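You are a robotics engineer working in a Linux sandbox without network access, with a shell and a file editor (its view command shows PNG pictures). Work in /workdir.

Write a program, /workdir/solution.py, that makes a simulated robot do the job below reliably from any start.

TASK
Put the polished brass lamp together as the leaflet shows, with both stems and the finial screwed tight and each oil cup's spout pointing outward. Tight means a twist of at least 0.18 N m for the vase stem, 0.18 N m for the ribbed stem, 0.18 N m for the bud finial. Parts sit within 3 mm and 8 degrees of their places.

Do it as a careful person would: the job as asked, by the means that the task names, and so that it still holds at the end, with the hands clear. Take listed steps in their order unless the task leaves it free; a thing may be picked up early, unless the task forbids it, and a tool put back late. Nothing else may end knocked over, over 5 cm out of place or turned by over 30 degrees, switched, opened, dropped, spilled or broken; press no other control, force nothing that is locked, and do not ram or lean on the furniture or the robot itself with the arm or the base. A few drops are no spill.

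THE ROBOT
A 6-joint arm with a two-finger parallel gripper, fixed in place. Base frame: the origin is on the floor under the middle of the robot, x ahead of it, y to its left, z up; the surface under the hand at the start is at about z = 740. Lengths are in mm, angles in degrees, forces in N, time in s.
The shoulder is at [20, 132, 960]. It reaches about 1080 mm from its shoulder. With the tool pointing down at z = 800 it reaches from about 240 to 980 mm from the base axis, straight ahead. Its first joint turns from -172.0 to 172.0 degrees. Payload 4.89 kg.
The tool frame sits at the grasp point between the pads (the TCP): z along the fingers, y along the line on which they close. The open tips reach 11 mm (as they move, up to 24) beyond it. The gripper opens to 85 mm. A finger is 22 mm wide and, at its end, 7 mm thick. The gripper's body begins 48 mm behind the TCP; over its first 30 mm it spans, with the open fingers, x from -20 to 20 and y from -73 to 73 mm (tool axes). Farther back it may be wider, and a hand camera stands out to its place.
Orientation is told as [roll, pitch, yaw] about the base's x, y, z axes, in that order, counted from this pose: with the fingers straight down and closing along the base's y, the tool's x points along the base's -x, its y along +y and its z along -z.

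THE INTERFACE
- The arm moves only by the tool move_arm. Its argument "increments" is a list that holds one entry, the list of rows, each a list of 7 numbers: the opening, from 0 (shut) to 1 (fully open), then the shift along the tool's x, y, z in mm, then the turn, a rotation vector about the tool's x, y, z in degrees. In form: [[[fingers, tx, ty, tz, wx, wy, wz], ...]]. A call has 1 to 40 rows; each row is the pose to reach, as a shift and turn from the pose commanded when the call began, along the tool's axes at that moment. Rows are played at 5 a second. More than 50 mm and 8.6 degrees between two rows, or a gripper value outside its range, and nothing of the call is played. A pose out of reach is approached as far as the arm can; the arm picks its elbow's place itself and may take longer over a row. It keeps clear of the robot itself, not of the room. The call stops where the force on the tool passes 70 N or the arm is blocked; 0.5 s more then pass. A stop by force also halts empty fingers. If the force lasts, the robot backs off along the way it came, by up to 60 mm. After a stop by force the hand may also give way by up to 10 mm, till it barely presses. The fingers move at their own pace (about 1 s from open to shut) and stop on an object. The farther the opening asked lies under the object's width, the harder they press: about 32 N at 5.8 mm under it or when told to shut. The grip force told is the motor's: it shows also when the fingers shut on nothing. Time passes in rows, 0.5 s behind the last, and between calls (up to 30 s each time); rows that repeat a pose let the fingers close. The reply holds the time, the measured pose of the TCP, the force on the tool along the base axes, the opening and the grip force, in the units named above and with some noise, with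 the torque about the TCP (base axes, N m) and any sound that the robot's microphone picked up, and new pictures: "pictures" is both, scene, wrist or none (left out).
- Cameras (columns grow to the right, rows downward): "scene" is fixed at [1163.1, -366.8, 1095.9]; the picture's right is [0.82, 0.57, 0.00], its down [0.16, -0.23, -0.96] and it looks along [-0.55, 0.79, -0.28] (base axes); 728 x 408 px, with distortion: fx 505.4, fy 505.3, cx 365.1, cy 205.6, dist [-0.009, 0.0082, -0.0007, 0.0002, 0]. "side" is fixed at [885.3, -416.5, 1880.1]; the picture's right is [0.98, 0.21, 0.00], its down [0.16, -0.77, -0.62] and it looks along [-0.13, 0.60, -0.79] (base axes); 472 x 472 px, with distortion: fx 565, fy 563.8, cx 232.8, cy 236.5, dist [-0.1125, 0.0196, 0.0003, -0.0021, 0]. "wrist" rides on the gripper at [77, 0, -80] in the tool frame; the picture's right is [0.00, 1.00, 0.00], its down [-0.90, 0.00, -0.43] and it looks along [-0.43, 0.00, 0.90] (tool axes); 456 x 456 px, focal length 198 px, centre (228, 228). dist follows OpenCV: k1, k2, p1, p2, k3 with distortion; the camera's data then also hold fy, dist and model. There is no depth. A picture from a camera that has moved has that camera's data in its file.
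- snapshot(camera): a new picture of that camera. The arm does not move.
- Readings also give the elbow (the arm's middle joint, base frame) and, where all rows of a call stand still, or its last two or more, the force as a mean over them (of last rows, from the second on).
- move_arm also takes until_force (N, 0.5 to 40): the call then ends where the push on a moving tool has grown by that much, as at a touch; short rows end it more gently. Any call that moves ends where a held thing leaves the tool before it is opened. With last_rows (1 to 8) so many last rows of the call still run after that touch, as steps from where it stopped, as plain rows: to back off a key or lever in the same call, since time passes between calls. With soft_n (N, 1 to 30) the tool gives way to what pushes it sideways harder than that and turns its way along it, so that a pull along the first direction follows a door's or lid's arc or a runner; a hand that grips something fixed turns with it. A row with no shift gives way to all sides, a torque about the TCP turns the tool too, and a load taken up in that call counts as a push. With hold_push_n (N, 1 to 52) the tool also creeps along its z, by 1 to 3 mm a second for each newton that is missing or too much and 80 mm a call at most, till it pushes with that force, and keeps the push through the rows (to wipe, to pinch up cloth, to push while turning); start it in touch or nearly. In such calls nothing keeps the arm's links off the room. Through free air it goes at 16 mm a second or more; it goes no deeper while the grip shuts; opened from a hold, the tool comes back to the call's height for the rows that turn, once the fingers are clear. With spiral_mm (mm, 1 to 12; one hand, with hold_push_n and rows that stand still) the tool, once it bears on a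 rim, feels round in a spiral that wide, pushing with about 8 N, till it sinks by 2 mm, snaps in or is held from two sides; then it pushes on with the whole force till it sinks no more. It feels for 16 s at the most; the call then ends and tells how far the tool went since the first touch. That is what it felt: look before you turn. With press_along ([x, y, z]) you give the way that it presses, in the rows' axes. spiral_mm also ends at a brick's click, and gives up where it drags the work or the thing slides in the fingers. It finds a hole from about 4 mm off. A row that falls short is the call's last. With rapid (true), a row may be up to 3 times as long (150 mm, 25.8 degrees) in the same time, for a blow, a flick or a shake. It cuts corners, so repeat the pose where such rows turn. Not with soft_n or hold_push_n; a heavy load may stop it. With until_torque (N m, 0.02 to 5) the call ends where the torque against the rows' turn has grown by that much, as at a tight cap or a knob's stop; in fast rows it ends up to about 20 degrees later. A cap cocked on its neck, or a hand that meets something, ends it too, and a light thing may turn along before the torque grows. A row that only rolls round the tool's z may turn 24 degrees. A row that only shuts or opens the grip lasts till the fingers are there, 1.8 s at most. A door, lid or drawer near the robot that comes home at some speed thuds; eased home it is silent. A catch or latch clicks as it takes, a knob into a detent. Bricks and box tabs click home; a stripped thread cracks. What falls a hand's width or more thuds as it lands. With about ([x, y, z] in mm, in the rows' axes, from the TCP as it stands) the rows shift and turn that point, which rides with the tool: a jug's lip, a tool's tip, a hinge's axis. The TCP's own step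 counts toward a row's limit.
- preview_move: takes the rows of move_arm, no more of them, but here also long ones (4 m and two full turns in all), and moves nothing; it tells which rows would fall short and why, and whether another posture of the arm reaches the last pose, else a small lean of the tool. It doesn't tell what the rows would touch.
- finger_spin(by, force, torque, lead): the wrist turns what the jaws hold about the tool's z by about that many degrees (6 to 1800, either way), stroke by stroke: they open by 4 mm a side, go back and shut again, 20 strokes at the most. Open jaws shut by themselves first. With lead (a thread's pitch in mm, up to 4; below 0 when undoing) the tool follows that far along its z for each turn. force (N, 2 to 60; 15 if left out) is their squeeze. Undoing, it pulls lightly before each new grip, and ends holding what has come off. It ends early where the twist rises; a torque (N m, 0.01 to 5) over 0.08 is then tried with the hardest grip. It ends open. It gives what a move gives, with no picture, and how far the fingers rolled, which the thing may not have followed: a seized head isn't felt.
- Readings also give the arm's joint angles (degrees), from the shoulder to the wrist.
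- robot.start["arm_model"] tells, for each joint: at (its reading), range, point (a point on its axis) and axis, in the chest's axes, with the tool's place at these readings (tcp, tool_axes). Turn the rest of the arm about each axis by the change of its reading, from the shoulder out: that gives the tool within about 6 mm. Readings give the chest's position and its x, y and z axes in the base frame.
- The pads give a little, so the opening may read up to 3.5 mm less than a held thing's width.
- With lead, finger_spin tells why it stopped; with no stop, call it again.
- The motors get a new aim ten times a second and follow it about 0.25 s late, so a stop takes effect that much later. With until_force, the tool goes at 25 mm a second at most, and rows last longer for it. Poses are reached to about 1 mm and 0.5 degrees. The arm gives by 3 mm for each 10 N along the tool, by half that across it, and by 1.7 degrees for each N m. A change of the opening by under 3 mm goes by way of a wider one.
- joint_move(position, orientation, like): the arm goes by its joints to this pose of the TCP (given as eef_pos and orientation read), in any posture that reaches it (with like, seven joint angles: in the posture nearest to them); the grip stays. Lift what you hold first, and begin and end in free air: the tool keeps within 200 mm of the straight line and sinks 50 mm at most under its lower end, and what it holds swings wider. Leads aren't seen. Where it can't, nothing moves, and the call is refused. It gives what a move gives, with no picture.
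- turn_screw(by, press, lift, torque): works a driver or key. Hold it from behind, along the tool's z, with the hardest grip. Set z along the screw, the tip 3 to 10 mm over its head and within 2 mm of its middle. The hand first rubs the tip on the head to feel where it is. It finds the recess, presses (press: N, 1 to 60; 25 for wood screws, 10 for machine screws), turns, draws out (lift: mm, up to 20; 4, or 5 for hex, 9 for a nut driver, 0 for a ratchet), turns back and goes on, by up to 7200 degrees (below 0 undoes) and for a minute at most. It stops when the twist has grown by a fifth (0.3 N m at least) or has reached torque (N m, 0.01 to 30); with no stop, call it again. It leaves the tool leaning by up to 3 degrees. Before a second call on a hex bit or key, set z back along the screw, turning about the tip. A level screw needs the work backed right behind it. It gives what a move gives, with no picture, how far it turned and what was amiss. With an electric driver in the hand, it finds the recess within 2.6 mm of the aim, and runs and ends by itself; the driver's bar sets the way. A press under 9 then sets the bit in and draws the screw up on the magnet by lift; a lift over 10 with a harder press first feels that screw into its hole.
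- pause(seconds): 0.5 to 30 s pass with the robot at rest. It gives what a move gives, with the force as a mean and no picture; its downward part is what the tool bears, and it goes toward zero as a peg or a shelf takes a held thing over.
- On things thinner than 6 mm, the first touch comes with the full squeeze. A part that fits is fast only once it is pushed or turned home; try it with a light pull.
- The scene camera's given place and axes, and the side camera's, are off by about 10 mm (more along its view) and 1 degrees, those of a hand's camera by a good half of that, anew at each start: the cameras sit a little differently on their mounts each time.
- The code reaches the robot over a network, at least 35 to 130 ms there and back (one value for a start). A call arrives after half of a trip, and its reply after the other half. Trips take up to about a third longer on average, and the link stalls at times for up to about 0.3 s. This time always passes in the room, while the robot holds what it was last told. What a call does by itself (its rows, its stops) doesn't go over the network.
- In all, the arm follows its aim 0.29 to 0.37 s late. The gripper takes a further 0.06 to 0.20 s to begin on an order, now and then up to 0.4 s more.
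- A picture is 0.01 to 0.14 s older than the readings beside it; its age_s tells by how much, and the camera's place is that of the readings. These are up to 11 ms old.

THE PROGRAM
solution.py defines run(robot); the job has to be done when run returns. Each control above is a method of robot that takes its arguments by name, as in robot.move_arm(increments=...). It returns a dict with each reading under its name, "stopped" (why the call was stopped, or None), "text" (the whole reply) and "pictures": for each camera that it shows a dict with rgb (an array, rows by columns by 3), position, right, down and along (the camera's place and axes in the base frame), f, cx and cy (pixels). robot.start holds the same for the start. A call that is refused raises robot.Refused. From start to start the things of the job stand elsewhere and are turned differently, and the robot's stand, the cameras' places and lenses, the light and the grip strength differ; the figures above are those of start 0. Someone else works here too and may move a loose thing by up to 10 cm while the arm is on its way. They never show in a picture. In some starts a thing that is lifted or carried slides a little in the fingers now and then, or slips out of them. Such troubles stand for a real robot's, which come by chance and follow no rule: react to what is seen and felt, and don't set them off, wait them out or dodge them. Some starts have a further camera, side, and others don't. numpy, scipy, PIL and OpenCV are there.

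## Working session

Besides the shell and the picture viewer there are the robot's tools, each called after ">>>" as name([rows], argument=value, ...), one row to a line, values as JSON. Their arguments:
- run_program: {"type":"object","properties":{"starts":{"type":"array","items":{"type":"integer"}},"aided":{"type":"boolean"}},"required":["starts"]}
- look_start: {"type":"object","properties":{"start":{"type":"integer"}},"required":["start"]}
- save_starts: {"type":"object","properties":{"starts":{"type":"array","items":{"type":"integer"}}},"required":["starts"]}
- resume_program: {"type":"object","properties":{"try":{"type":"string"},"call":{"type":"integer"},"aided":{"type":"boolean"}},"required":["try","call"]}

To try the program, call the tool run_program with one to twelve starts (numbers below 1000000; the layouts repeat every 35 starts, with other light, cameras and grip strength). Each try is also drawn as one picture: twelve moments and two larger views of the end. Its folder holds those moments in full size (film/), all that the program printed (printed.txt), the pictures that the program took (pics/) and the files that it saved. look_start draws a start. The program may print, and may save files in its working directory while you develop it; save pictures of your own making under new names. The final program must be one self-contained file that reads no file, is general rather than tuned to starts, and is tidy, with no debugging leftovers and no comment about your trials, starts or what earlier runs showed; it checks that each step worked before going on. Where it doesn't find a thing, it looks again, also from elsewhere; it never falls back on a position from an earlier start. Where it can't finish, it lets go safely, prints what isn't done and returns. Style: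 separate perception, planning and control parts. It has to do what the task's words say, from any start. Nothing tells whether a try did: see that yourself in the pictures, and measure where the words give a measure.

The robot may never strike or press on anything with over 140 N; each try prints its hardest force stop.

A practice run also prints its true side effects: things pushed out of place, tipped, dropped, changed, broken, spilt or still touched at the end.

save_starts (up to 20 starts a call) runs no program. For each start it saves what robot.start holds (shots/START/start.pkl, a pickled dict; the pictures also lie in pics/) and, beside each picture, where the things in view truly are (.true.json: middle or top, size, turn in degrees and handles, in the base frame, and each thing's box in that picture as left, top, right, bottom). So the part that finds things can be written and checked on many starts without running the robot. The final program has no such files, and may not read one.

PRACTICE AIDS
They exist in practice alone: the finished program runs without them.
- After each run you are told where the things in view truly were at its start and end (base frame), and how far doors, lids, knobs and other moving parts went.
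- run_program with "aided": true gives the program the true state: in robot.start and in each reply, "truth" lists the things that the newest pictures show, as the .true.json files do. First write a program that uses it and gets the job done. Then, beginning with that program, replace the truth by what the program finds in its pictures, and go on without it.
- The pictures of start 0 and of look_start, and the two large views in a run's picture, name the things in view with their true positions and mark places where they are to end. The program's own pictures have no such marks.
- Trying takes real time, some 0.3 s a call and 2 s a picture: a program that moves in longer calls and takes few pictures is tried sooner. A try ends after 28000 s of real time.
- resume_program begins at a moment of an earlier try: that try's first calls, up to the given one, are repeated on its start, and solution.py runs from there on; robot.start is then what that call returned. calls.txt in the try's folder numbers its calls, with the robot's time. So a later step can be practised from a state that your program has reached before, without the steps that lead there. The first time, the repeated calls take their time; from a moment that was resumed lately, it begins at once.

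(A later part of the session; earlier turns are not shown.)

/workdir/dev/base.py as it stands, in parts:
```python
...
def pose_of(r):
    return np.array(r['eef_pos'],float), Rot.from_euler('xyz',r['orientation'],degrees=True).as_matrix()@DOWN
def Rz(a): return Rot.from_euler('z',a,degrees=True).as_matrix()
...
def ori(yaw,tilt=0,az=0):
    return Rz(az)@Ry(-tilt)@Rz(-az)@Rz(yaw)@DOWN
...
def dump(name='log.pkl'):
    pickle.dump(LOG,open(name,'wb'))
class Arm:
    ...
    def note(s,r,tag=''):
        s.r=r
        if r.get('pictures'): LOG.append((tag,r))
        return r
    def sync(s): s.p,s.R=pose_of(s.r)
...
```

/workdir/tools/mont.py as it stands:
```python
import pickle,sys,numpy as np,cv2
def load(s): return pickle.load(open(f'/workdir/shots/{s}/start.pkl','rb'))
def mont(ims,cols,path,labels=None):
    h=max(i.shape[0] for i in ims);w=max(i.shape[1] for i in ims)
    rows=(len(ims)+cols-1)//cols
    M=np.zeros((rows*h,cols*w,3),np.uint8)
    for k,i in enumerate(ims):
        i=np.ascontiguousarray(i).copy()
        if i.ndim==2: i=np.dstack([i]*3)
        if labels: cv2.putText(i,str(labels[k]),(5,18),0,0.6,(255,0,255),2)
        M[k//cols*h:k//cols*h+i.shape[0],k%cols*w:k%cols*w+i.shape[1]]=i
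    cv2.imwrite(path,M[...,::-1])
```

```bash
cd /workdir; d=$(ls -d runs/*_start0 | tail -1); grep -v -E "^(chest|elbow|joint angles|orientation|joints allow)" $d/printed.txt | cut -c1-330
```

```text
import pickle,sys,numpy as np,
table t 7.5 p [499.2 540.  751. ] err [0. 0. 0.] [0. 0. 0.] F [-0.5, 0.2, 0.2] T [-0.04, 0.0, -0.01] w 85.4 0.0 q [39.8, 44.6, 0.0, 88.9, 133.6, 90.1, 0.0] stopped in row 13: the force on the tool changed by as much as was asked; the commanded pose now lies on the row's line, as far along as the tool got
85 11.015271391226598 11.0
table t 15.3 p [500.5 539.7 762. ] err [0. 0. 0.] [0. 0. 0.] F [0.0, 0.0, 1.3] T [-0.02, -0.01, -0.02] w 44.2 0.0 q [39.7, 43.7, 0.0, 88.6, 132.3, 90.1, -0.5] stopped in row 12: the force on the tool changed by as much as was asked; the commanded pose now lies on the row's line, as far along as the tool got
44 22.49115510327958 22.0
table t 23.9 p [499.5 540.7 764.5] err [0. 0. 0.] [0. 0. 0.] F [0.3, 0.2, 0.2] T [0.02, -0.02, -0.06] w 9.9 0.0 q [39.6, 43.5, 0.0, 88.4, 131.7, 89.6, -0.2] stopped in row 15: the force on the tool changed by as much as was asked; the commanded pose now lies on the row's line, as far along as the tool got
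10 25.09995713034263 24.5
  settle [ 0.24  1.24 -0.39] [ 0.23  0.19 -0.3 ]
  settle [ 0.04 -0.26  0.31] [-0.22 -0.05  0.2 ]
  settle [-0.96 -0.86  0.31] [-0.22 -0.05  0.2 ]
  settle [0.74 0.24 0.21] [ 0.16  0.27 -0.3 ]
  settle [-0.96 -0.86  0.31] [ 0.55 -0.19  0.2 ]
  settle [0.74 0.34 0.21] [-0.22 -0.05 -0.3 ]
  settle [-1.06  0.54 -0.99] [-0.22 -0.05  0.2 ]
  settle [0.64 0.14 0.31] [-0.22 -0.05  0.2 ]
down t 40.9 p [485.4 378.9 770.9] err [ 0.84 -0.16 -0.55] [-0.09 -0.21  0.2 ] F [0.3, 0.8, 0.1] T [-0.02, -0.01, 0.04] w 43.8 0.0 q [28.2, 30.7, 0.0, 112.2, 143.0, 90.3, -12.1] None
grip t 42.5 p [485.3 379.  771. ] err [ 0.74 -0.06 -0.45] [-0.09 -0.21  0.2 ] F [-1.8, 0.0, 2.9] T [0.17, 0.32, -0.01] w 29.4 31.6 q [28.2, 30.7, 0.0, 112.2, 143.0, 90.3, -12.0] None
lift t 44.8 p [484.9 379.2 831.6] err [0.34 0.14 0.15] [-0.09 -0.21  0.2 ] F [0.4, 0.6, -5.1] T [-0.02, 0.0, 0.04] w 29.4 32.1 q [28.2, 24.1, 0.0, 110.4, 134.6, 90.3, -12.1] None
[-0.16, 0.14, -4.12]
off [ 0.42 -0.09 31.  ]
  settle [-0.21 -0.09  0.1 ] [ 0.23  0.19 -0.3 ]
  settle [0.59 0.31 0.1 ] [-0.22 -0.05  0.2 ]
  settle [-0.61 -0.59 -0.2 ] [-0.22 -0.05  0.2 ]
  settle [0.19 0.41 0.8 ] [ 0.23  0.19 -0.3 ]
over t 55.2 p [694.6 516.  853.9] err [ 0.97  0.13 -0.9 ] [-0.13  0.15 -0.  ] F [0.3, -0.7, -4.9] T [0.03, 0.01, -0.02] w 29.4 31.8 q [29.6, 52.3, 0.0, 56.0, 107.8, 89.8, -10.2] None
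ins t 57.0 p [694.2 517.1 850. ] err [0. 0. 0.] [0. 0. 0.] F [0.9, -0.4, -2.8] T [0.0, -0.01, 0.0] w 29.4 31.9 q [29.7, 52.6, 0.0, 56.0, 108.1, 89.9, -10.1] stopped in row 6: the force on the tool changed by as much as was asked; the commanded pose now lies on the row's line, as far along as the tool got
t: 57.0
eef_pos: [694.2, 517.1, 850.0]
contact_force: [0.9, -0.4, -2.8]
wrist_torque: [0.0, -0.01, 0.0]
width: 29.4
gripper_force: 31.9
stopped in row 6: the force on the tool changed by as much as was asked; the commanded pose now lies on the row's line, as far along as the tool got
bottom at [ 0.51  1.29 79.  ]
    {'name': 'lamp foot', 'centre': [693.0, 515.0, 779.0], 'size': [144.0, 144.0, 79.0], 'yaw': -37.0, 'tilt': 0, 'foot_top_z': [740.0, 819.0]}
    {'name': 'drip plate', 'centre': [693.0, 517.0, 830.0], 'size': [152.0, 152.0, 22.0], 'yaw': -39.0, 'tilt': 1, 'foot_top_z': [818.0, 842.0]}
    {'name': 'lamp foot', 'centre': [693.0, 515.0, 779.0], 'size': [144.0, 144.0, 79.0], 'yaw': -37.0, 'tilt': 0, 'foot_top_z': [740.0, 819.0]}
    {'name': 'drip plate', 'centre': [693.0, 514.0, 783.0], 'size': [152.0, 152.0, 22.0], 'yaw': -40.0, 'tilt': 0, 'foot_top_z': [772.0, 794.0]}
  settle [0.66 2.09 0.95] [ 0.16  0.27 -0.3 ]
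  settle [-0.54 -0.01  0.95] [-0.28  0.03  0.2 ]
  settle [-0.44  0.19  0.05] [-0.28  0.03  0.2 ]
  settle [ 0.26 -0.61 -0.85] [ 0.42 -0.04 -0.3 ]
  settle [-0.34 -0.01  1.05] [-0.28  0.03  0.2 ]
  settle [-0.54 -0.41 -0.15] [ 0.28 -0.02 -0.3 ]
  settle [ 1.06 -0.51  0.65] [ 0.28 -0.03  0.2 ]
  settle [-0.64 -0.01 -0.35] [-0.49  0.11  0.2 ]
down t 74.9 p [357. 484. 765.] err [ 0.16 -1.01 -1.91] [-0.1  -0.35  0.21] F [-0.1, -0.4, -0.4] T [0.0, 0.03, 0.01] w 57.4 0.0 q [44.9, 31.3, 0.0, 112.4, 143.5, 90.2, 4.6] None
grip t 76.6 p [357.  483.9 765. ] err [ 0.16 -1.11 -1.91] [-0.18 -0.42  0.21] F [0.0, 0.9, 0.6] T [-0.01, 0.01, 0.03] w 43.5 31.4 q [44.9, 31.3, 0.0, 112.4, 143.4, 90.2, 4.6] None
lift t 78.9 p [356.4 484.7 823.9] err [-0.44 -0.31 -3.01] [-0.1  -0.35  0.21] F [0.2, -0.7, -1.7] T [-0.01, -0.02, -0.01] w 43.5 31.6 q [45.0, 24.8, 0.0, 110.6, 135.2, 90.2, 4.7] None
[-0.18, -0.24, -1.2]
off [-0.61  0.2  25.  ]
  settle [ 0.58  0.44 -0.  ] [ 0.02  0.28 -0.2 ]
  settle [-0.32 -0.06  0.6 ] [ 0.02  0.28 -0.2 ]
  settle [ 0.28 -0.96 -0.9 ] [-0.11 -0.49  0.3 ]
  settle [0.38 0.24 0.6 ] [ 0.02  0.28 -0.2 ]
over t 89.7 p [693.2 513.7 848.1] err [-0.78 -0.88 -0.19] [ 0.02 -0.64 -0.  ] F [0.0, 0.2, -1.9] T [-0.01, 0.0, 0.0] w 43.5 31.6 q [29.6, 51.9, 0.0, 57.8, 109.9, 90.2, -10.1] None
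ins t 94.9 p [693.9 514.2 819.1] err [0. 0. 0.] [0. 0. 0.] F [-0.7, 0.2, 0.0] T [-0.04, 0.04, -0.03] w 43.5 32.1 q [29.7, 53.7, 0.0, 58.9, 112.8, 90.2, -10.1] stopped in row 22: the force on the tool changed by as much as was asked; the commanded pose now lies on the row's line, as far along as the tool got
t: 94.9
eef_pos: [693.9, 514.2, 819.1]
contact_force: [-0.7, 0.2, 0.0]
wrist_torque: [-0.04, 0.04, -0.03]
width: 43.5
gripper_force: 32.1
stopped in row 22: the force on the tool changed by as much as was asked; the commanded pose now lies on the row's line, as far along as the tool got
bottom at [ 0.82 -0.74 54.1 ]
    {'name': 'lamp foot', 'centre': [693.0, 515.0, 779.0], 'size': [144.0, 144.0, 79.0], 'yaw': -37.0, 'tilt': 0, 'foot_top_z': [740.0, 819.0]}
    {'name': 'large bead', 'centre': [694.0, 514.0, 801.0], 'size': [44.0, 42.0, 15.0], 'yaw': 134.0, 'tilt': 0, 'foot_top_z': [794.0, 809.0]}
SHORT t: 101.5
eef_pos: [534.0, 763.4, 932.4]
contact_force: [-0.1, 0.4, 0.2]
wrist_torque: [0.0, 0.05, -0.01]
width: 50.7
gripper_force: 0.0
out of reach, approached as far as the arm can: row 9 (row 9: joint 3 at its end (1 is at the shoulder); short by 33.0 mm and 0.0 degrees)
  settle [-0.11  1.1   1.79] [-0.06  0.08 -0.1 ]
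  settle [ 0.59  0.4  -0.01] [-0.21  0.09 -0.1 ]
  settle [-0.11 -0.5  -0.21] [ 0.12 -0.29  0.3 ]
  settle [-0.21 -0.2   0.29] [ 0.24  0.33 -0.2 ]
  settle [ 0.19 -0.8   0.19] [-0.2   0.09  0.3 ]
  settle [ 0.09 -0.9   0.09] [ 0.12 -0.29 -0.2 ]
  settle [ 0.59  0.8  -0.71] [-0.2   0.09  0.3 ]
  settle [-0.41  0.3   0.39] [-0.21  0.09 -0.2 ]
down t 113.0 p [515.9 792.3 777.5] err [-0.81  0.4  -1.87] [-0.09 -0.21  0.1 ] F [0.1, 0.2, -0.7] T [-0.02, -0.04, -0.01] w 50.7 0.1 q [51.7, 77.6, 0.0, 16.9, 94.1, 90.3, 11.5] None
grip t 114.6 p [516.1 792.1 778.9] err [-0.61  0.2  -0.47] [ 0.14 -0.01  0.1 ] F [1.1, 0.3, 3.2] T [-0.11, -0.04, 0.02] w 33.7 32.0 q [51.6, 77.3, 0.0, 17.5, 94.4, 90.0, 11.4] None
lift t 116.9 p [516.  791.7 837.6] err [-0.71 -0.2  -1.77] [0.22 0.05 0.1 ] F [0.5, 0.2, -2.4] T [0.01, 0.0, 0.0] w 33.7 31.8 q [51.6, 76.5, 0.0, 10.4, 86.7, 89.9, 11.4] None
[0.15, -0.07, -2.74]
off [ 0.06 -0.23 38.9 ]
SHORT t: 117.9
eef_pos: [516.5, 789.8, 868.3]
contact_force: [-0.7, -0.1, -3.2]
wrist_torque: [0.0, 0.0, 0.02]
width: 33.7
gripper_force: 31.7
out of reach, approached as far as the arm can: row 2 (row 2: joint 3 at its end (1 is at the shoulder); short by 31.0 mm and 0.0 degrees)
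  settle [-0.08 -1.   -3.1 ] [0.36 0.04 0.3 ]
  settle [0.92 0.8  0.1 ] [-0.33  0.24 -0.2 ]
  settle [ 0.52 -0.8   0.2 ] [-0.03 -0.28  0.3 ]
  settle [-0.38  0.5   0.1 ] [ 0.36  0.04 -0.2 ]
over t 127.9 p [692.8 514.7 862. ] err [-1.5  -0.49  2.79] [-0.09 -0.2   0.  ] F [-1.2, 0.7, -3.3] T [-0.03, -0.03, 0.0] w 31.3 31.9 q [29.6, 51.1, 0.0, 57.2, 108.6, 89.8, -10.6] None
ins t 129.6 p [693.3 514.7 857.3] err [0. 0. 0.] [0. 0. 0.] F [4.9, 0.8, -3.9] T [0.05, 0.02, 0.02] w 30.6 31.8 q [29.7, 51.3, 0.0, 57.6, 109.5, 90.0, -10.5] stopped in row 5: the force on the tool changed by as much as was asked; the commanded pose now lies on the row's line, as far along as the tool got
t: 129.6
eef_pos: [693.3, 514.7, 857.3]
contact_force: [4.9, 0.8, -3.9]
wrist_torque: [0.05, 0.02, 0.02]
width: 30.6
gripper_force: 31.8
stopped in row 5: the force on the tool changed by as much as was asked; the commanded pose now lies on the row's line, as far along as the tool got
bottom at [-0.02 -1.   78.4 ]
    {'name': 'lamp foot', 'centre': [693.0, 515.0, 779.0], 'size': [144.0, 144.0, 79.0], 'yaw': -37.0, 'tilt': 0, 'foot_top_z': [740.0, 819.0]}
    {'name': 'vase stem', 'centre': [693.0, 515.0, 855.0], 'size': [36.0, 36.0, 82.0], 'yaw': 55.0, 'tilt': 0, 'foot_top_z': [814.0, 896.0]}
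t: 195.2
eef_pos: [692.7, 514.6, 855.4]
contact_force: [0.4, 0.2, -0.1]
mean force: [-0.09, 0.2, -0.01]
wrist_torque: [0.02, -0.03, -0.03]
width: 46.8
gripper_force: 0.0
fingers rolled: 900.0
strokes: 7
    {'name': 'lamp foot', 'centre': [693.0, 515.0, 779.0], 'size': [144.0, 144.0, 79.0], 'yaw': -37.0, 'tilt': 0, 'foot_top_z': [740.0, 819.0]}
    {'name': 'vase stem', 'centre': [693.0, 515.0, 852.0], 'size': [36.0, 36.0, 82.0], 'yaw': -125.0, 'tilt': 0, 'foot_top_z': [811.0, 893.0]}
t: 243.9
eef_pos: [693.3, 514.8, 854.2]
contact_force: [-0.5, 0.2, 0.5]
mean force: [0.06, -0.15, -0.13]
wrist_torque: [0.02, -0.01, 0.01]
width: 46.0
gripper_force: 0.1
fingers rolled: 544.0
strokes: 6
stopped: the twist at the wrist rose to the torque asked for
    {'name': 'lamp foot', 'centre': [693.0, 515.0, 779.0], 'size': [144.0, 144.0, 79.0], 'yaw': -37.0, 'tilt': 0, 'foot_top_z': [740.0, 819.0]}
    {'name': 'vase stem', 'centre': [693.0, 515.0, 850.0], 'size': [36.0, 36.0, 82.0], 'yaw': 45.0, 'tilt': 0, 'foot_top_z': [809.0, 891.0]}
t: 256.9
eef_pos: [693.4, 514.9, 854.3]
contact_force: [0.3, 0.0, 0.3]
mean force: [-0.13, -0.18, 0.02]
wrist_torque: [-0.02, 0.01, 0.02]
width: 46.0
gripper_force: 0.1
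fingers rolled: 0.0
strokes: 2
stopped: the twist at the wrist rose to the torque asked for
    {'name': 'lamp foot', 'centre': [693.0, 515.0, 779.0], 'size': [144.0, 144.0, 79.0], 'yaw': -37.0, 'tilt': 0, 'foot_top_z': [740.0, 819.0]}
    {'name': 'vase stem', 'centre': [693.0, 515.0, 850.0], 'size': [36.0, 36.0, 82.0], 'yaw': 41.0, 'tilt': 0, 'foot_top_z': [809.0, 891.0]}
t: 269.5
eef_pos: [693.5, 514.9, 854.5]
contact_force: [-0.2, 0.0, 0.1]
mean force: [0.16, -0.27, 0.1]
wrist_torque: [0.04, 0.0, -0.02]
width: 46.0
gripper_force: 0.1
fingers rolled: 0.0
strokes: 2
stopped: the twist at the wrist rose to the torque asked for
    {'name': 'lamp foot', 'centre': [693.0, 515.0, 779.0], 'size': [144.0, 144.0, 79.0], 'yaw': -37.0, 'tilt': 0, 'foot_top_z': [740.0, 819.0]}
    {'name': 'vase stem', 'centre': [693.0, 515.0, 850.0], 'size': [36.0, 36.0, 82.0], 'yaw': 41.0, 'tilt': 0, 'foot_top_z': [809.0, 891.0]}
t: 282.3
eef_pos: [693.6, 515.0, 854.6]
contact_force: [-0.5, 0.8, -0.2]
mean force: [0.13, 0.06, 0.07]
wrist_torque: [-0.04, 0.0, 0.02]
width: 46.0
gripper_force: 0.0
fingers rolled: 0.0
strokes: 2
stopped: the twist at the wrist rose to the torque asked for
    {'name': 'lamp foot', 'centre': [693.0, 515.0, 779.0], 'size': [144.0, 144.0, 79.0], 'yaw': -37.0, 'tilt': 0, 'foot_top_z': [740.0, 819.0]}
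    {'name': 'vase stem', 'centre': [693.0, 515.0, 850.0], 'size': [36.0, 36.0, 82.0], 'yaw': 40.0, 'tilt': 0, 'foot_top_z': [809.0, 891.0]}
```

```bash
cd /workdir; cat > dev/ex4.py <<'E'
def ext(w): return 10.6+np.sqrt(57.15**2-(w/2-4.93)**2)-43.05
SKIP=('t:','eef','orient','contact','wrist_t','width','gripper_f','joint','elbow','chest')
def extra(r): return ' | '.join(l for l in r['text'].split('\n') if not l.startswith(SKIP))
def brief(a,tag):
    r=a.r; print(tag,r['t'],r['eef_pos'],r['orientation'],'w',r['width'],'T',r['wrist_torque'],extra(r))
def truth(a,*names):
    r=a.robot.snapshot(camera='side')
    print('    ',[(t['name'],t['centre'],t['yaw'],t['tilt'],t['foot_top_z'][0]) for t in r['truth'] if t['name'] in names and t['centre'][0]<810 and t['centre'][1]>400])
def go(a,*k,**kw):
    a.sync(); return a.go(*k,**kw)
def settle(a,p,R,n=6,tol=.4):
    for k in range(n):
        pm,Rm=pose_of(a.r); e=np.array(p)-pm
        if np.hypot(*e[:2])<tol and abs(e[2])<1: break
        go(a,p,hold=1)
def pick(a,xy,w,tip,R):
    go(a,[*a.p[:2],max(a.p[2],860)]); go(a,[*xy,860],R,g=(w+12)/85)
    z=740+tip+ext(w)
    go(a,[*xy,z],R,hold=1,step=10); settle(a,[*xy,z],R)
    go(a,pose_of(a.r)[0],g=0,hold=2); brief(a,'grip')
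    pm,Rm=pose_of(a.r)
    go(a,[*xy,860],hold=4,step=15,pictures='wrist',tag='lift'); brief(a,'lift')
    return Rm.T@(np.array([*xy,740])-pm)
def insert(a,off,xy,top,R,dx=0,push=6,via=None):
    p=np.array([*xy,740+top+3])-R@off+[dx,0,0]
    go(a,[*a.p[:2],p[2]+(via or 20)]); go(a,p+[0,0,via or 20],R); go(a,p,R,step=10,hold=1); settle(a,p,R)
    print('over',(pose_of(a.r)[0]+R@off)-[*xy,740],a.r['t'])
    go(a,pose_of(a.r)[0],hold=14,hold_push_n=push,spiral_mm=4,pictures='wrist',tag='in'); brief(a,'ins')
    print('bottom at',(pose_of(a.r)[0]+R@off)-[*xy,740])
def release(a,w,up=50):
    go(a,pose_of(a.r)[0],g=(w+10)/85,hold=1); go(a,a.p+[0,0,up],step=15,hold=1,pictures='wrist',tag='rel')
def spin(a,n=3):
    for k in range(n):
        r=a.note(a.robot.finger_spin(by=1800,force=20,torque=.25,lead=1.25)); brief(a,'spin'); a.sync()
        if 'twist' in r['text']: break
    a.g=r['width']/85
def run(robot):
    a=Arm(robot)
    R=ori(40)
    go(a,[500,500,900],R,hold=2)
    for s in (.02,.1,.3,1,5,20):
        E=[]
        for k in range(6):
            a.sync(); p=a.p+[0,0,s*(-1)**k]; a.go(p,hold=1); E.append(pose_of(a.r)[0]-p)
        print('step',s,np.sqrt(np.mean(np.square(E),0)))
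    go(a,[441.9,733.5,880],ori(55),g=.6); go(a,[441.9,733.5,790],hold=1); go(a,a.p-[0,0,25],step=.5,until_force=3); brief(a,'palm'); go(a,a.p+[0,0,90])
    F=(693.42,515.48)
    off=pick(a,(485.14,378.54),30,7,R)
    insert(a,off,F,79,R,2.5); truth(a,'drip plate','lamp foot'); release(a,30)
    off=pick(a,(357.36,484.29),43,2,R)
    insert(a,off,F,79,R,0); truth(a,'large bead','lamp foot'); release(a,44)
    off=pick(a,(516.09,791.7),36,11,R)
    insert(a,off,F,79,R,2); truth(a,'vase stem','lamp foot')
    spin(a); truth(a,'vase stem','lamp foot')
    go(a,a.p,g=0,hold=2)
    for k in range(8):
        a.go(a.p,Rz(-1.5)@a.R,hold=3); print(a.r['orientation'][2],a.r['wrist_torque'][2],extra(a.r)[:80])
    truth(a,'vase stem','lamp foot')
    release(a,36,70)
    R=ori(40)
    off=pick(a,(588.08,685.59),27,8,R)
    insert(a,off,F,151,R,-2); truth(a,'five-armed ring','lamp foot'); release(a,27)
    off=pick(a,(441.9,733.5),30,22,R)
    insert(a,off,F,151,R,0); truth(a,'ribbed stem','five-armed ring')
    spin(a); truth(a,'ribbed stem','five-armed ring','lamp foot','vase stem')
    release(a,30,80)
    for dx in (77,):
        go(a,[F[0]+dx*.77,F[1]+dx*.64,1000],ori(40),g=1,hold=2,pictures='wrist',tag='ring')
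    go(a,[F[0]-80,F[1]-60,1000],ori(40),g=1,hold=2,pictures='both',tag='ring')
    dump()
E
cat dev/base.py dev/ex4.py > solution.py
```

```text
(no output)
```

>>> run_program(starts=[0], aided=true)

```text
start 0: the program ran to its end; ended at 396 s after 167 calls; force stops 8, the hardest at 102 N; side effects: none; picture: runs/007_start0/film.png
truly, at the start (base frame, mm): lamp foot middle [693.0, 515.0, 779.0], turned -37.0 degrees; drip plate middle [486.0, 378.0, 751.0], turned -39.0 degrees; large bead middle [357.0, 483.0, 747.0], turned 135.0 degrees; five-armed ring middle [593.0, 689.0, 751.0], turned 130.0 degrees; oil cup middle [730.0, 311.0, 754.0], turned -155.0 degrees; oil cup middle [1020.0, 155.0, 754.0], turned -33.0 degrees; oil cup middle [894.0, 91.0, 754.0], turned -30.0 degrees; oil cup middle [622.0, 188.0, 754.0], turned -152.0 degrees; oil cup middle [618.0, 312.0, 754.0], turned 20.0 degrees; lipped bowl middle [893.0, 506.0, 752.0], turned -49.0 degrees; small bead middle [775.0, 230.0, 746.0], turned 118.0 degrees; vase stem middle [516.0, 791.0, 781.0], turned 56.0 degrees; ribbed stem middle [442.0, 733.0, 785.0], turned 121.0 degrees; bud finial middle [677.0, 252.0, 761.0], turned -149.0 degrees
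truly, at the end (base frame, mm): lamp foot middle [532.0, 713.0, 802.0], turned 108.0 degrees; drip plate middle [535.0, 715.0, 800.0], turned 109.0 degrees; large bead middle [548.0, 722.0, 790.0], turned -68.0 degrees; five-armed ring middle [591.0, 709.0, 751.0], turned 103.0 degrees; oil cup middle [730.0, 311.0, 754.0], turned -155.0 degrees; oil cup middle [1020.0, 155.0, 754.0], turned -33.0 degrees; oil cup middle [894.0, 91.0, 754.0], turned -30.0 degrees; oil cup middle [622.0, 188.0, 754.0], turned -152.0 degrees; oil cup middle [618.0, 312.0, 754.0], turned 20.0 degrees; lipped bowl middle [893.0, 506.0, 752.0], turned -49.0 degrees; small bead middle [775.0, 230.0, 746.0], turned 118.0 degrees; vase stem middle [585.0, 740.0, 764.0], turned -1.0 degrees; ribbed stem middle [694.0, 521.0, 785.0], turned -15.0 degrees; bud finial middle [677.0, 252.0, 761.0], turned -149.0 degrees; leaflet middle [923.0, 702.0, 873.0], turned -45.0 degrees
st position: [0.0, 0.1, 959.7]
chest axes: [[1.0, 0.0, 0.0], [0.0, 1.0, -0.0001], [0.0, 0.0001, 1.0]]
stops so far: 8, the hardest at 102 N
over [ -0.21   0.13 153.78] 351.4
SHORT t: 364.1
eef_pos: [693.2, 518.0, 860.4]
orientation: [0.0, -0.1, 40.0]
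contact_force: [-0.4, 0.5, -2.5]
mean force: [0.12, -0.04, -2.47]
wrist_torque: [0.0, 0.0, 0.02]
width: 7.1
gripper_force: 32.0
joint angles: [29.9, 51.7, 0.0, 56.2, 108.1, 90.0, -10.1]
elbow: [346.4, 170.6, 1222.9]
joints allow a turn about the tool's z of: [180.0, -160.0]
chest position: [0.0, 0.0, 959.7]
chest axes: [[1.0, 0.0, -0.0001], [0.0, 1.0, 0.0], [0.0001, 0.0, 1.0]]
stops so far: 8, the hardest at 102 N
ins 364.1 [693.2, 518.0, 860.4] [0.0, -0.1, 40.0] w 7.1 T [0.0, 0.0, 0.02] mean force: [0.12, -0.04, -2.47] | stops so far: 8, the hardest at 102 N
bottom at [-0.21 -0.27 73.38]
     [('five-armed ring', [591.0, 709.0, 751.0], 103.0, 0, 740.0), ('ribbed stem', [692.0, 517.0, 821.0], 144.0, 1, 776.0)]
spin 383.9 [693.1, 518.5, 856.6] [-0.1, -0.3, 59.8] w 0.2 T [-0.04, -0.02, -0.03] mean force: [-0.05, 0.12, 0.06] | stops so far: 8, the hardest at 102 N | fingers rolled: 160.0 | strokes: 2 | stopped: the grip shut on nothing
spin 386.1 [693.1, 518.5, 856.6] [-0.1, -0.3, 59.8] w 0.2 T [-0.04, 0.06, -0.03] mean force: [-0.35, -0.06, 0.03] | stops so far: 8, the hardest at 102 N | fingers rolled: 0.0 | strokes: 0 | stopped: the jaws are shut, and hold nothing
spin 388.2 [693.1, 518.5, 856.6] [-0.1, -0.3, 59.8] w 0.2 T [0.05, 0.01, -0.01] mean force: [0.12, -0.32, -0.19] | stops so far: 8, the hardest at 102 N | fingers rolled: 0.0 | strokes: 0 | stopped: the jaws are shut, and hold nothing
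     [('lamp foot', [532.0, 713.0, 802.0], 108.0, 122, 706.0), ('five-armed ring', [591.0, 709.0, 751.0], 103.0, 0, 740.0), ('vase stem', [585.0, 740.0, 764.0], -1.0, 122, 724.0), ('ribbed stem', [694.0, 521.0, 785.0], -15.0, 0, 740.0)]
SHORT t: 393.5
eef_pos: [741.6, 559.7, 990.6]
orientation: [-0.3, -0.4, 42.9]
contact_force: [0.5, 0.6, 0.3]
wrist_torque: [-0.02, 0.0, -0.02]
width: 84.9
gripper_force: 0.1
joint angles: [30.7, 68.5, 0.0, 4.3, 73.3, 90.2, -12.2]
elbow: [394.5, 206.1, 1112.5]
out of reach, approached as far as the arm can: row 3 (row 3: joint 3 at its end (1 is at the shoulder); short by 15.0 mm and 3.0 degrees)
joints allow a turn about the tool's z of: [180.0, -160.0]
chest position: [0.0, 0.0, 959.7]
chest axes: [[1.0, 0.0, 0.0], [0.0, 1.0, 0.0], [0.0, 0.0, 1.0]]
stops so far: 8, the hardest at 102 N
```

```bash
cd /workdir; d=$(ls -d runs/*_start0 | tail -1); head -42 $d/printed.txt | cut -c1-330
```

```text
step 0.02 [0.04 0.04 0.05]
step 0.1 [0.6  0.53 0.36]
step 0.3 [0.21 0.48 0.41]
step 1 [0.26 0.32 0.64]
step 5 [0.24 0.66 0.48]
step 20 [0.73 1.1  0.57]
palm 49.0 [440.8, 733.8, 781.7] [0.0, -0.2, 54.9] w 51.3 T [-0.04, -0.02, -0.01] stopped in row 23: the force on the tool changed by as much as was asked; the commanded pose now lies on the row's line, as far along as the tool got
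grip 59.3 [485.4, 378.5, 771.1] [-0.2, -0.1, 40.2] w 29.2 T [-0.02, -0.08, -0.07] mean force: [0.23, -0.22, 0.34]
lift 62.0 [486.6, 379.6, 859.9] [-0.1, -0.1, 40.2] w 29.2 T [-0.01, 0.03, 0.03] mean force: [-0.24, -0.19, -4.25]
over [ 2.91 -0.39 82.8 ] 72.7
ins 81.1 [694.1, 514.8, 803.4] [-0.2, 0.7, 40.0] w 29.2 T [0.05, -0.05, 0.04] mean force: [-0.55, -0.29, -1.54] | the tool went since the first touch: [-2.8, -0.4, -47.0] | stopped in row 15: it sank and bears again, or is held from two sides; the commanded pose is now the measured one
bottom at [ 0.31 -0.59 32.3 ]
     [('lamp foot', [693.0, 515.0, 779.0], -37.0, 0, 740.0), ('drip plate', [693.0, 514.0, 783.0], -38.0, 0, 772.0)]
grip 98.3 [357.7, 483.9, 763.8] [-0.3, 0.1, 40.0] w 43.9 T [0.0, 0.02, -0.02] mean force: [0.09, -0.16, -0.08]
lift 101.4 [357.6, 485.2, 860.1] [-0.3, 0.1, 40.0] w 43.9 T [0.01, 0.02, 0.02] mean force: [-0.26, -0.11, -1.35]
over [ 0.19 -0.87 81.9 ] 112.5
ins 119.9 [693.4, 514.1, 817.9] [-0.1, -0.3, 40.0] w 43.9 T [-0.03, -0.01, 0.0] mean force: [-0.43, 0.61, 2.22] | the tool went since the first touch: [-0.8, -0.3, 0.0] | stopped in row 15: it sank and bears again, or is held from two sides; the commanded pose is now the measured one
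bottom at [-0.41 -0.87 54.1 ]
     [('lamp foot', [693.0, 514.0, 779.0], -37.0, 0, 740.0), ('large bead', [693.0, 514.0, 802.0], 135.0, 0, 794.0)]
grip 133.7 [516.1, 791.3, 773.9] [-0.1, 0.2, 40.0] w 36.1 T [-0.01, -0.01, 0.04] mean force: [0.01, -0.11, 0.21]
lift 136.3 [515.8, 791.0, 859.9] [0.1, 0.4, 40.0] w 36.1 T [0.01, 0.0, 0.0] mean force: [0.11, -0.14, -2.66]
SHORT t: 137.2
eef_pos: [515.6, 790.9, 867.8]
orientation: [0.2, 0.1, 40.0]
contact_force: [-0.7, -0.1, -3.1]
wrist_torque: [0.0, 0.0, 0.02]
width: 36.1
gripper_force: 31.2
joint angles: [51.6, 78.9, 0.0, 1.2, 80.0, 89.8, 11.5]
elbow: [313.8, 330.5, 1039.6]
out of reach, approached as far as the arm can: row 1 (row 1: joint 3 at its end (1 is at the shoulder); short by 9.0 mm and 0.0 degrees)
joints allow a turn about the tool's z of: [160.0, -180.0]
chest position: [-0.2, 0.2, 959.8]
chest axes: [[1.0, 0.0, 0.0], [0.0, 1.0, -0.0001], [0.0, 0.0001, 1.0]]
over [ 1.62 -0.76 81.8 ] 149.1
ins 153.4 [693.5, 514.5, 848.0] [0.0, -0.4, 40.1] w 36.1 T [-0.02, -0.04, 0.04] mean force: [-0.79, 0.8, 1.95] | the tool went since the first touch: [-1.6, 0.2, -5.0] | stopped in row 15: it sank and bears again, or is held from two sides; the commanded pose is now the measured one
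bottom at [ 0.12 -0.46 74.1 ]
     [('lamp foot', [693.0, 514.0, 779.0], -37.0, 0, 740.0), ('vase stem', [693.0, 514.0, 855.0], 55.0, 0, 814.0)]
spin 221.0 [694.1, 515.2, 844.8] [0.1, 0.1, -120.5] w 54.4 T [0.03, 0.02, 0.01] mean force: [-0.67, -0.5, 0.01] | fingers rolled: 1060.0 | strokes: 7
spin 267.2 [693.1, 514.4, 843.4] [0.0, -0.8, 28.8] w 54.4 T [-0.03, -0.02, 0.01] mean force: [-0.18, 0.02, 0.02] | fingers rolled: 384.0 | strokes: 5 | stopped: the twist at the wrist rose to the torque asked for
     [('lamp foot', [693.0, 514.0, 779.0], -37.0, 0, 740.0), ('vase stem', [693.0, 514.0, 850.0], 50.0, 0, 809.0)]
27.5 0.16 mean force: [-0.07, -0.02, 0.25]
```

```bash
cd /workdir; d=runs/007_start0; sed -n '42,75p' $d/printed.txt | grep -v -E "^(chest|elbow|joint|orient)"| cut -c1-260; grep -n -i "stop" $d/calls.txt | head -5; awk '$2>262 && $2<300' $d/calls.txt | head -30 | tr '\n' ';'
```

```text
27.5 0.16 mean force: [-0.07, -0.02, 0.25]
26.2 0.25 mean force: [-0.15, -0.15, 0.22]
24.6 0.23 mean force: [0.2, -0.21, 0.3]
23.1 0.27 mean force: [0.17, -0.05, 0.28]
22.0 0.21 mean force: [-0.02, -0.09, 0.01]
20.2 0.27 mean force: [1.44, -2.03, 0.1]
18.5 0.25 mean force: [0.03, -0.41, 0.17]
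17.4 0.25 mean force: [0.02, 0.06, -0.03]
     [('lamp foot', [693.0, 514.0, 779.0], -38.0, 0, 740.0), ('vase stem', [693.0, 514.0, 850.0], 46.0, 0, 809.0)]
grip 297.3 [595.3, 694.0, 821.9] [-24.6, -8.8, 42.6] w 0.0 T [0.1, -0.02, 0.01] mean force: [-1.78, 1.57, 10.11] | stops so far: 7, the hardest at 102 N | stopped in row 1: the held thing left the tool; the commanded pose is now the measured one
lift 299.4 [587.7, 685.3, 861.6] [-24.8, -8.7, 42.6] w 0.0 T [0.04, -0.03, 0.0] mean force: [-0.18, -0.16, 0.04] | stops so far: 7, the hardest at 102 N
over [ -2.4    0.04 154.4 ] 307.3
SHORT t: 319.9
eef_pos: [729.6, 505.9, 886.5]
contact_force: [0.9, 0.0, -0.2]
mean force: [0.06, 0.05, 0.0]
wrist_torque: [-0.01, -0.01, -0.01]
width: 0.0
gripper_force: 23.9
stops so far: 7, the hardest at 102 N
ins 319.9 [729.6, 505.9, 886.5] [-0.2, -0.3, 40.0] w 0.0 T [-0.01, -0.01, -0.01] mean force: [0.06, 0.05, 0.0] | stops so far: 7, the hardest at 102 N
bottom at [-2.2  -0.26 73.9 ]
     [('lamp foot', [619.0, 629.0, 807.0], 81.0, 113, 710.0), ('five-armed ring', [593.0, 688.0, 751.0], 130.0, 0, 740.0)]
SHORT t: 330.8
eef_pos: [437.2, 737.4, 803.7]
contact_force: [-12.3, 4.2, 35.5]
wrist_torque: [0.44, 0.61, -0.07]
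105 267.2 s finger_spin;106 267.2 s snapshot;107 269.1 s move_arm;108 270.5 s move_arm;109 272.0 s move_arm;110 273.4 s move_arm;111 274.9 s move_arm;112 276.3 s move_arm;113 277.8 s move_arm;114 279.2 s move_arm;115 280.7 s move_arm;116 280.8 s snapshot;117 282.0 s move_arm;118 283.9 s move_arm;119 284.8 s move_arm;120 286.7 s move_arm;121 288.5 s move_arm;122 289.7 s move_arm;123 290.8 s move_arm;124 291.9 s move_arm;125 293.0 s move_arm;126 294.4 s move_arm;127 295.6 s move_arm;128 297.3 s move_arm;129 299.4 s move_arm;
```

```bash
cd /workdir; sed -n '101,105p' runs/007_start0/calls.txt; python3 - <<'E'
s=open('/workdir/dev/ex4.py').read()
s=s[:s.index('def run(robot)')]
s+='''
def yaws(a):
    r=a.robot.snapshot(camera='side'); return [t['yaw'] for t in r['truth'] if t['name'] in ('lamp foot','vase stem')]
def tq(a,n=8):
    return round(float(np.mean([a.robot.move_arm(increments=[[[a.g,0,0,0,0,0,0]]])['wrist_torque'][2] for k in range(n)])),3)
def run(robot):
    a=Arm(robot); print(yaws(a),a.r['joint angles'])
    r=a.note(robot.finger_spin(by=350,force=20,lead=1.25)); brief(a,'spin'); a.sync(); a.g=r['width']/85; print(yaws(a))
    go(a,a.p,ori(60),hold=1); go(a,[693.3,514.5,843.8],ori(60),hold=1)
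    go(a,pose_of(a.r)[0],g=0,hold=2); print('zero',tq(a),a.r['gripper_force'])
    for k in range(18):
        a.go(a.p,Rz(-3)@a.R,hold=1); print(a.r['orientation'][2],tq(a,5),yaws(a))
    for k in range(8):
        a.go(a.p,Rz(3)@a.R,hold=1); print('back',a.r['orientation'][2],tq(a,5),yaws(a))
    for T in (.2,.25,.3,.3,.4,.6,1.,2.):
        r=a.note(robot.finger_spin(by=200,force=20,lead=1.25,torque=T)); brief(a,'spin %s'%T); print(yaws(a))
'''
open('/workdir/dev/ex5.py','w').write(s)
E
cat dev/base.py dev/ex5.py > solution.py
```

```text
101 149.1 s move_arm
102 153.4 s move_arm
103 153.5 s snapshot
104 221.0 s finger_spin
105 267.2 s finger_spin
```

>>> resume_program(try="runs/007_start0", call=104, aided=true)

```text
start 0: the program ran to its end; ended at 529 s after 212 calls; force stops 0; side effects: none; picture: runs/008_start0/film.png
truly, at the start (base frame, mm): lamp foot middle [693.0, 515.0, 779.0], turned -37.0 degrees; drip plate middle [486.0, 378.0, 751.0], turned -39.0 degrees; large bead middle [357.0, 483.0, 747.0], turned 135.0 degrees; five-armed ring middle [593.0, 689.0, 751.0], turned 130.0 degrees; oil cup middle [730.0, 311.0, 754.0], turned -155.0 degrees; oil cup middle [1020.0, 155.0, 754.0], turned -33.0 degrees; oil cup middle [894.0, 91.0, 754.0], turned -30.0 degrees; oil cup middle [622.0, 188.0, 754.0], turned -152.0 degrees; oil cup middle [618.0, 312.0, 754.0], turned 20.0 degrees; lipped bowl middle [893.0, 506.0, 752.0], turned -49.0 degrees; small bead middle [775.0, 230.0, 746.0], turned 118.0 degrees; vase stem middle [516.0, 791.0, 781.0], turned 56.0 degrees; ribbed stem middle [442.0, 733.0, 785.0], turned 121.0 degrees; bud finial middle [677.0, 252.0, 761.0], turned -149.0 degrees
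truly, at the end (base frame, mm): lamp foot middle [690.0, 512.0, 779.0], turned -54.0 degrees; drip plate middle [690.0, 512.0, 783.0], turned -55.0 degrees; large bead middle [689.0, 512.0, 801.0], turned 119.0 degrees; five-armed ring middle [593.0, 689.0, 751.0], turned 130.0 degrees; oil cup middle [730.0, 311.0, 754.0], turned -155.0 degrees; oil cup middle [1020.0, 155.0, 754.0], turned -33.0 degrees; oil cup middle [894.0, 91.0, 754.0], turned -30.0 degrees; oil cup middle [622.0, 188.0, 754.0], turned -152.0 degrees; oil cup middle [618.0, 312.0, 754.0], turned 20.0 degrees; lipped bowl middle [893.0, 506.0, 752.0], turned -49.0 degrees; small bead middle [775.0, 230.0, 746.0], turned 118.0 degrees; vase stem middle [690.0, 512.0, 850.0], turned 11.0 degrees; ribbed stem middle [442.0, 733.0, 785.0], turned 121.0 degrees; bud finial middle [677.0, 252.0, 761.0], turned -149.0 degrees; leaflet middle [923.0, 702.0, 873.0], turned -45.0 degrees
es: 3
[-37.0, 88.0]
zero 0.006 31.2
57.1 0.014 [-37.0, 86.0]
54.3 0.0 [-37.0, 83.0]
51.1 -0.004 [-37.0, 80.0]
48.2 -0.014 [-37.0, 77.0]
44.9 0.012 [-37.0, 74.0]
42.1 -0.024 [-37.0, 71.0]
38.9 0.02 [-37.0, 68.0]
36.3 -0.012 [-37.0, 66.0]
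33.0 -0.006 [-37.0, 63.0]
30.2 0.01 [-37.0, 60.0]
27.2 0.028 [-37.0, 57.0]
24.2 0.012 [-37.0, 54.0]
21.3 0.048 [-37.0, 51.0]
18.3 0.118 [-37.0, 49.0]
15.7 0.142 [-37.0, 47.0]
12.6 0.152 [-38.0, 45.0]
9.6 0.18 [-38.0, 42.0]
6.8 0.224 [-38.0, 40.0]
back 8.5 -0.168 [-38.0, 42.0]
back 11.6 -0.132 [-38.0, 45.0]
back 14.8 -0.09 [-37.0, 48.0]
back 18.0 -0.018 [-37.0, 51.0]
back 20.7 -0.08 [-37.0, 54.0]
back 24.0 0.03 [-37.0, 57.0]
back 27.1 0.01 [-37.0, 60.0]
back 29.9 0.016 [-37.0, 63.0]
spin 0.2 415.2 [693.2, 514.4, 843.3] [-0.2, -0.1, 14.6] w 53.8 T [0.01, -0.01, 0.04] mean force: [-0.15, -0.02, 0.17] | fingers rolled: 9.0 | strokes: 2 | stopped: the twist at the wrist rose to the torque asked for
[-37.0, 47.0]
spin 0.25 428.3 [693.2, 514.4, 843.4] [-0.2, -0.1, 9.0] w 53.8 T [0.0, 0.01, 0.02] mean force: [-0.11, -0.04, 0.08] | fingers rolled: 0.0 | strokes: 2 | stopped: the twist at the wrist rose to the torque asked for
[-37.0, 44.0]
spin 0.3 441.2 [693.2, 514.4, 843.5] [-0.2, -0.1, 6.7] w 53.8 T [0.01, 0.01, 0.0] mean force: [0.07, 0.11, 0.07] | fingers rolled: 0.0 | strokes: 2 | stopped: the twist at the wrist rose to the torque asked for
[-37.0, 45.0]
spin 0.3 454.4 [693.2, 514.4, 843.7] [-0.2, -0.1, 5.3] w 53.8 T [-0.01, 0.04, -0.01] mean force: [-0.14, 0.17, -0.05] | fingers rolled: 0.0 | strokes: 2 | stopped: the twist at the wrist rose to the torque asked for
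[-37.0, 43.0]
spin 0.4 467.1 [693.0, 514.5, 844.0] [-0.2, -0.1, 1.2] w 52.4 T [-0.02, 0.0, 0.01] mean force: [-0.07, 0.06, -0.12] | fingers rolled: 0.0 | strokes: 2 | stopped: the twist at the wrist rose to the torque asked for
[-37.0, 39.0]
spin 0.6 480.4 [693.2, 514.5, 844.1] [-0.1, -0.1, -9.3] w 52.6 T [0.01, 0.0, 0.0] mean force: [0.32, 0.17, -0.09] | fingers rolled: 0.0 | strokes: 2 | stopped: the twist at the wrist rose to the torque asked for
[-37.0, 33.0]
spin 1.0 500.7 [693.8, 512.6, 844.8] [-0.2, -0.3, -27.8] w 53.5 T [0.01, 0.03, -0.01] mean force: [-0.06, -0.12, -0.24] | fingers rolled: 200.0 | strokes: 3
[-43.0, 23.0]
spin 2.0 529.3 [690.9, 511.7, 844.4] [-0.2, -0.6, -32.3] w 54.1 T [0.01, -0.05, 0.01] mean force: [0.09, -0.02, 0.07] | fingers rolled: 160.0 | strokes: 4 | stopped: it turns too hard, or the strokes slip, at about 0.69 N m
[-54.0, 11.0]
```

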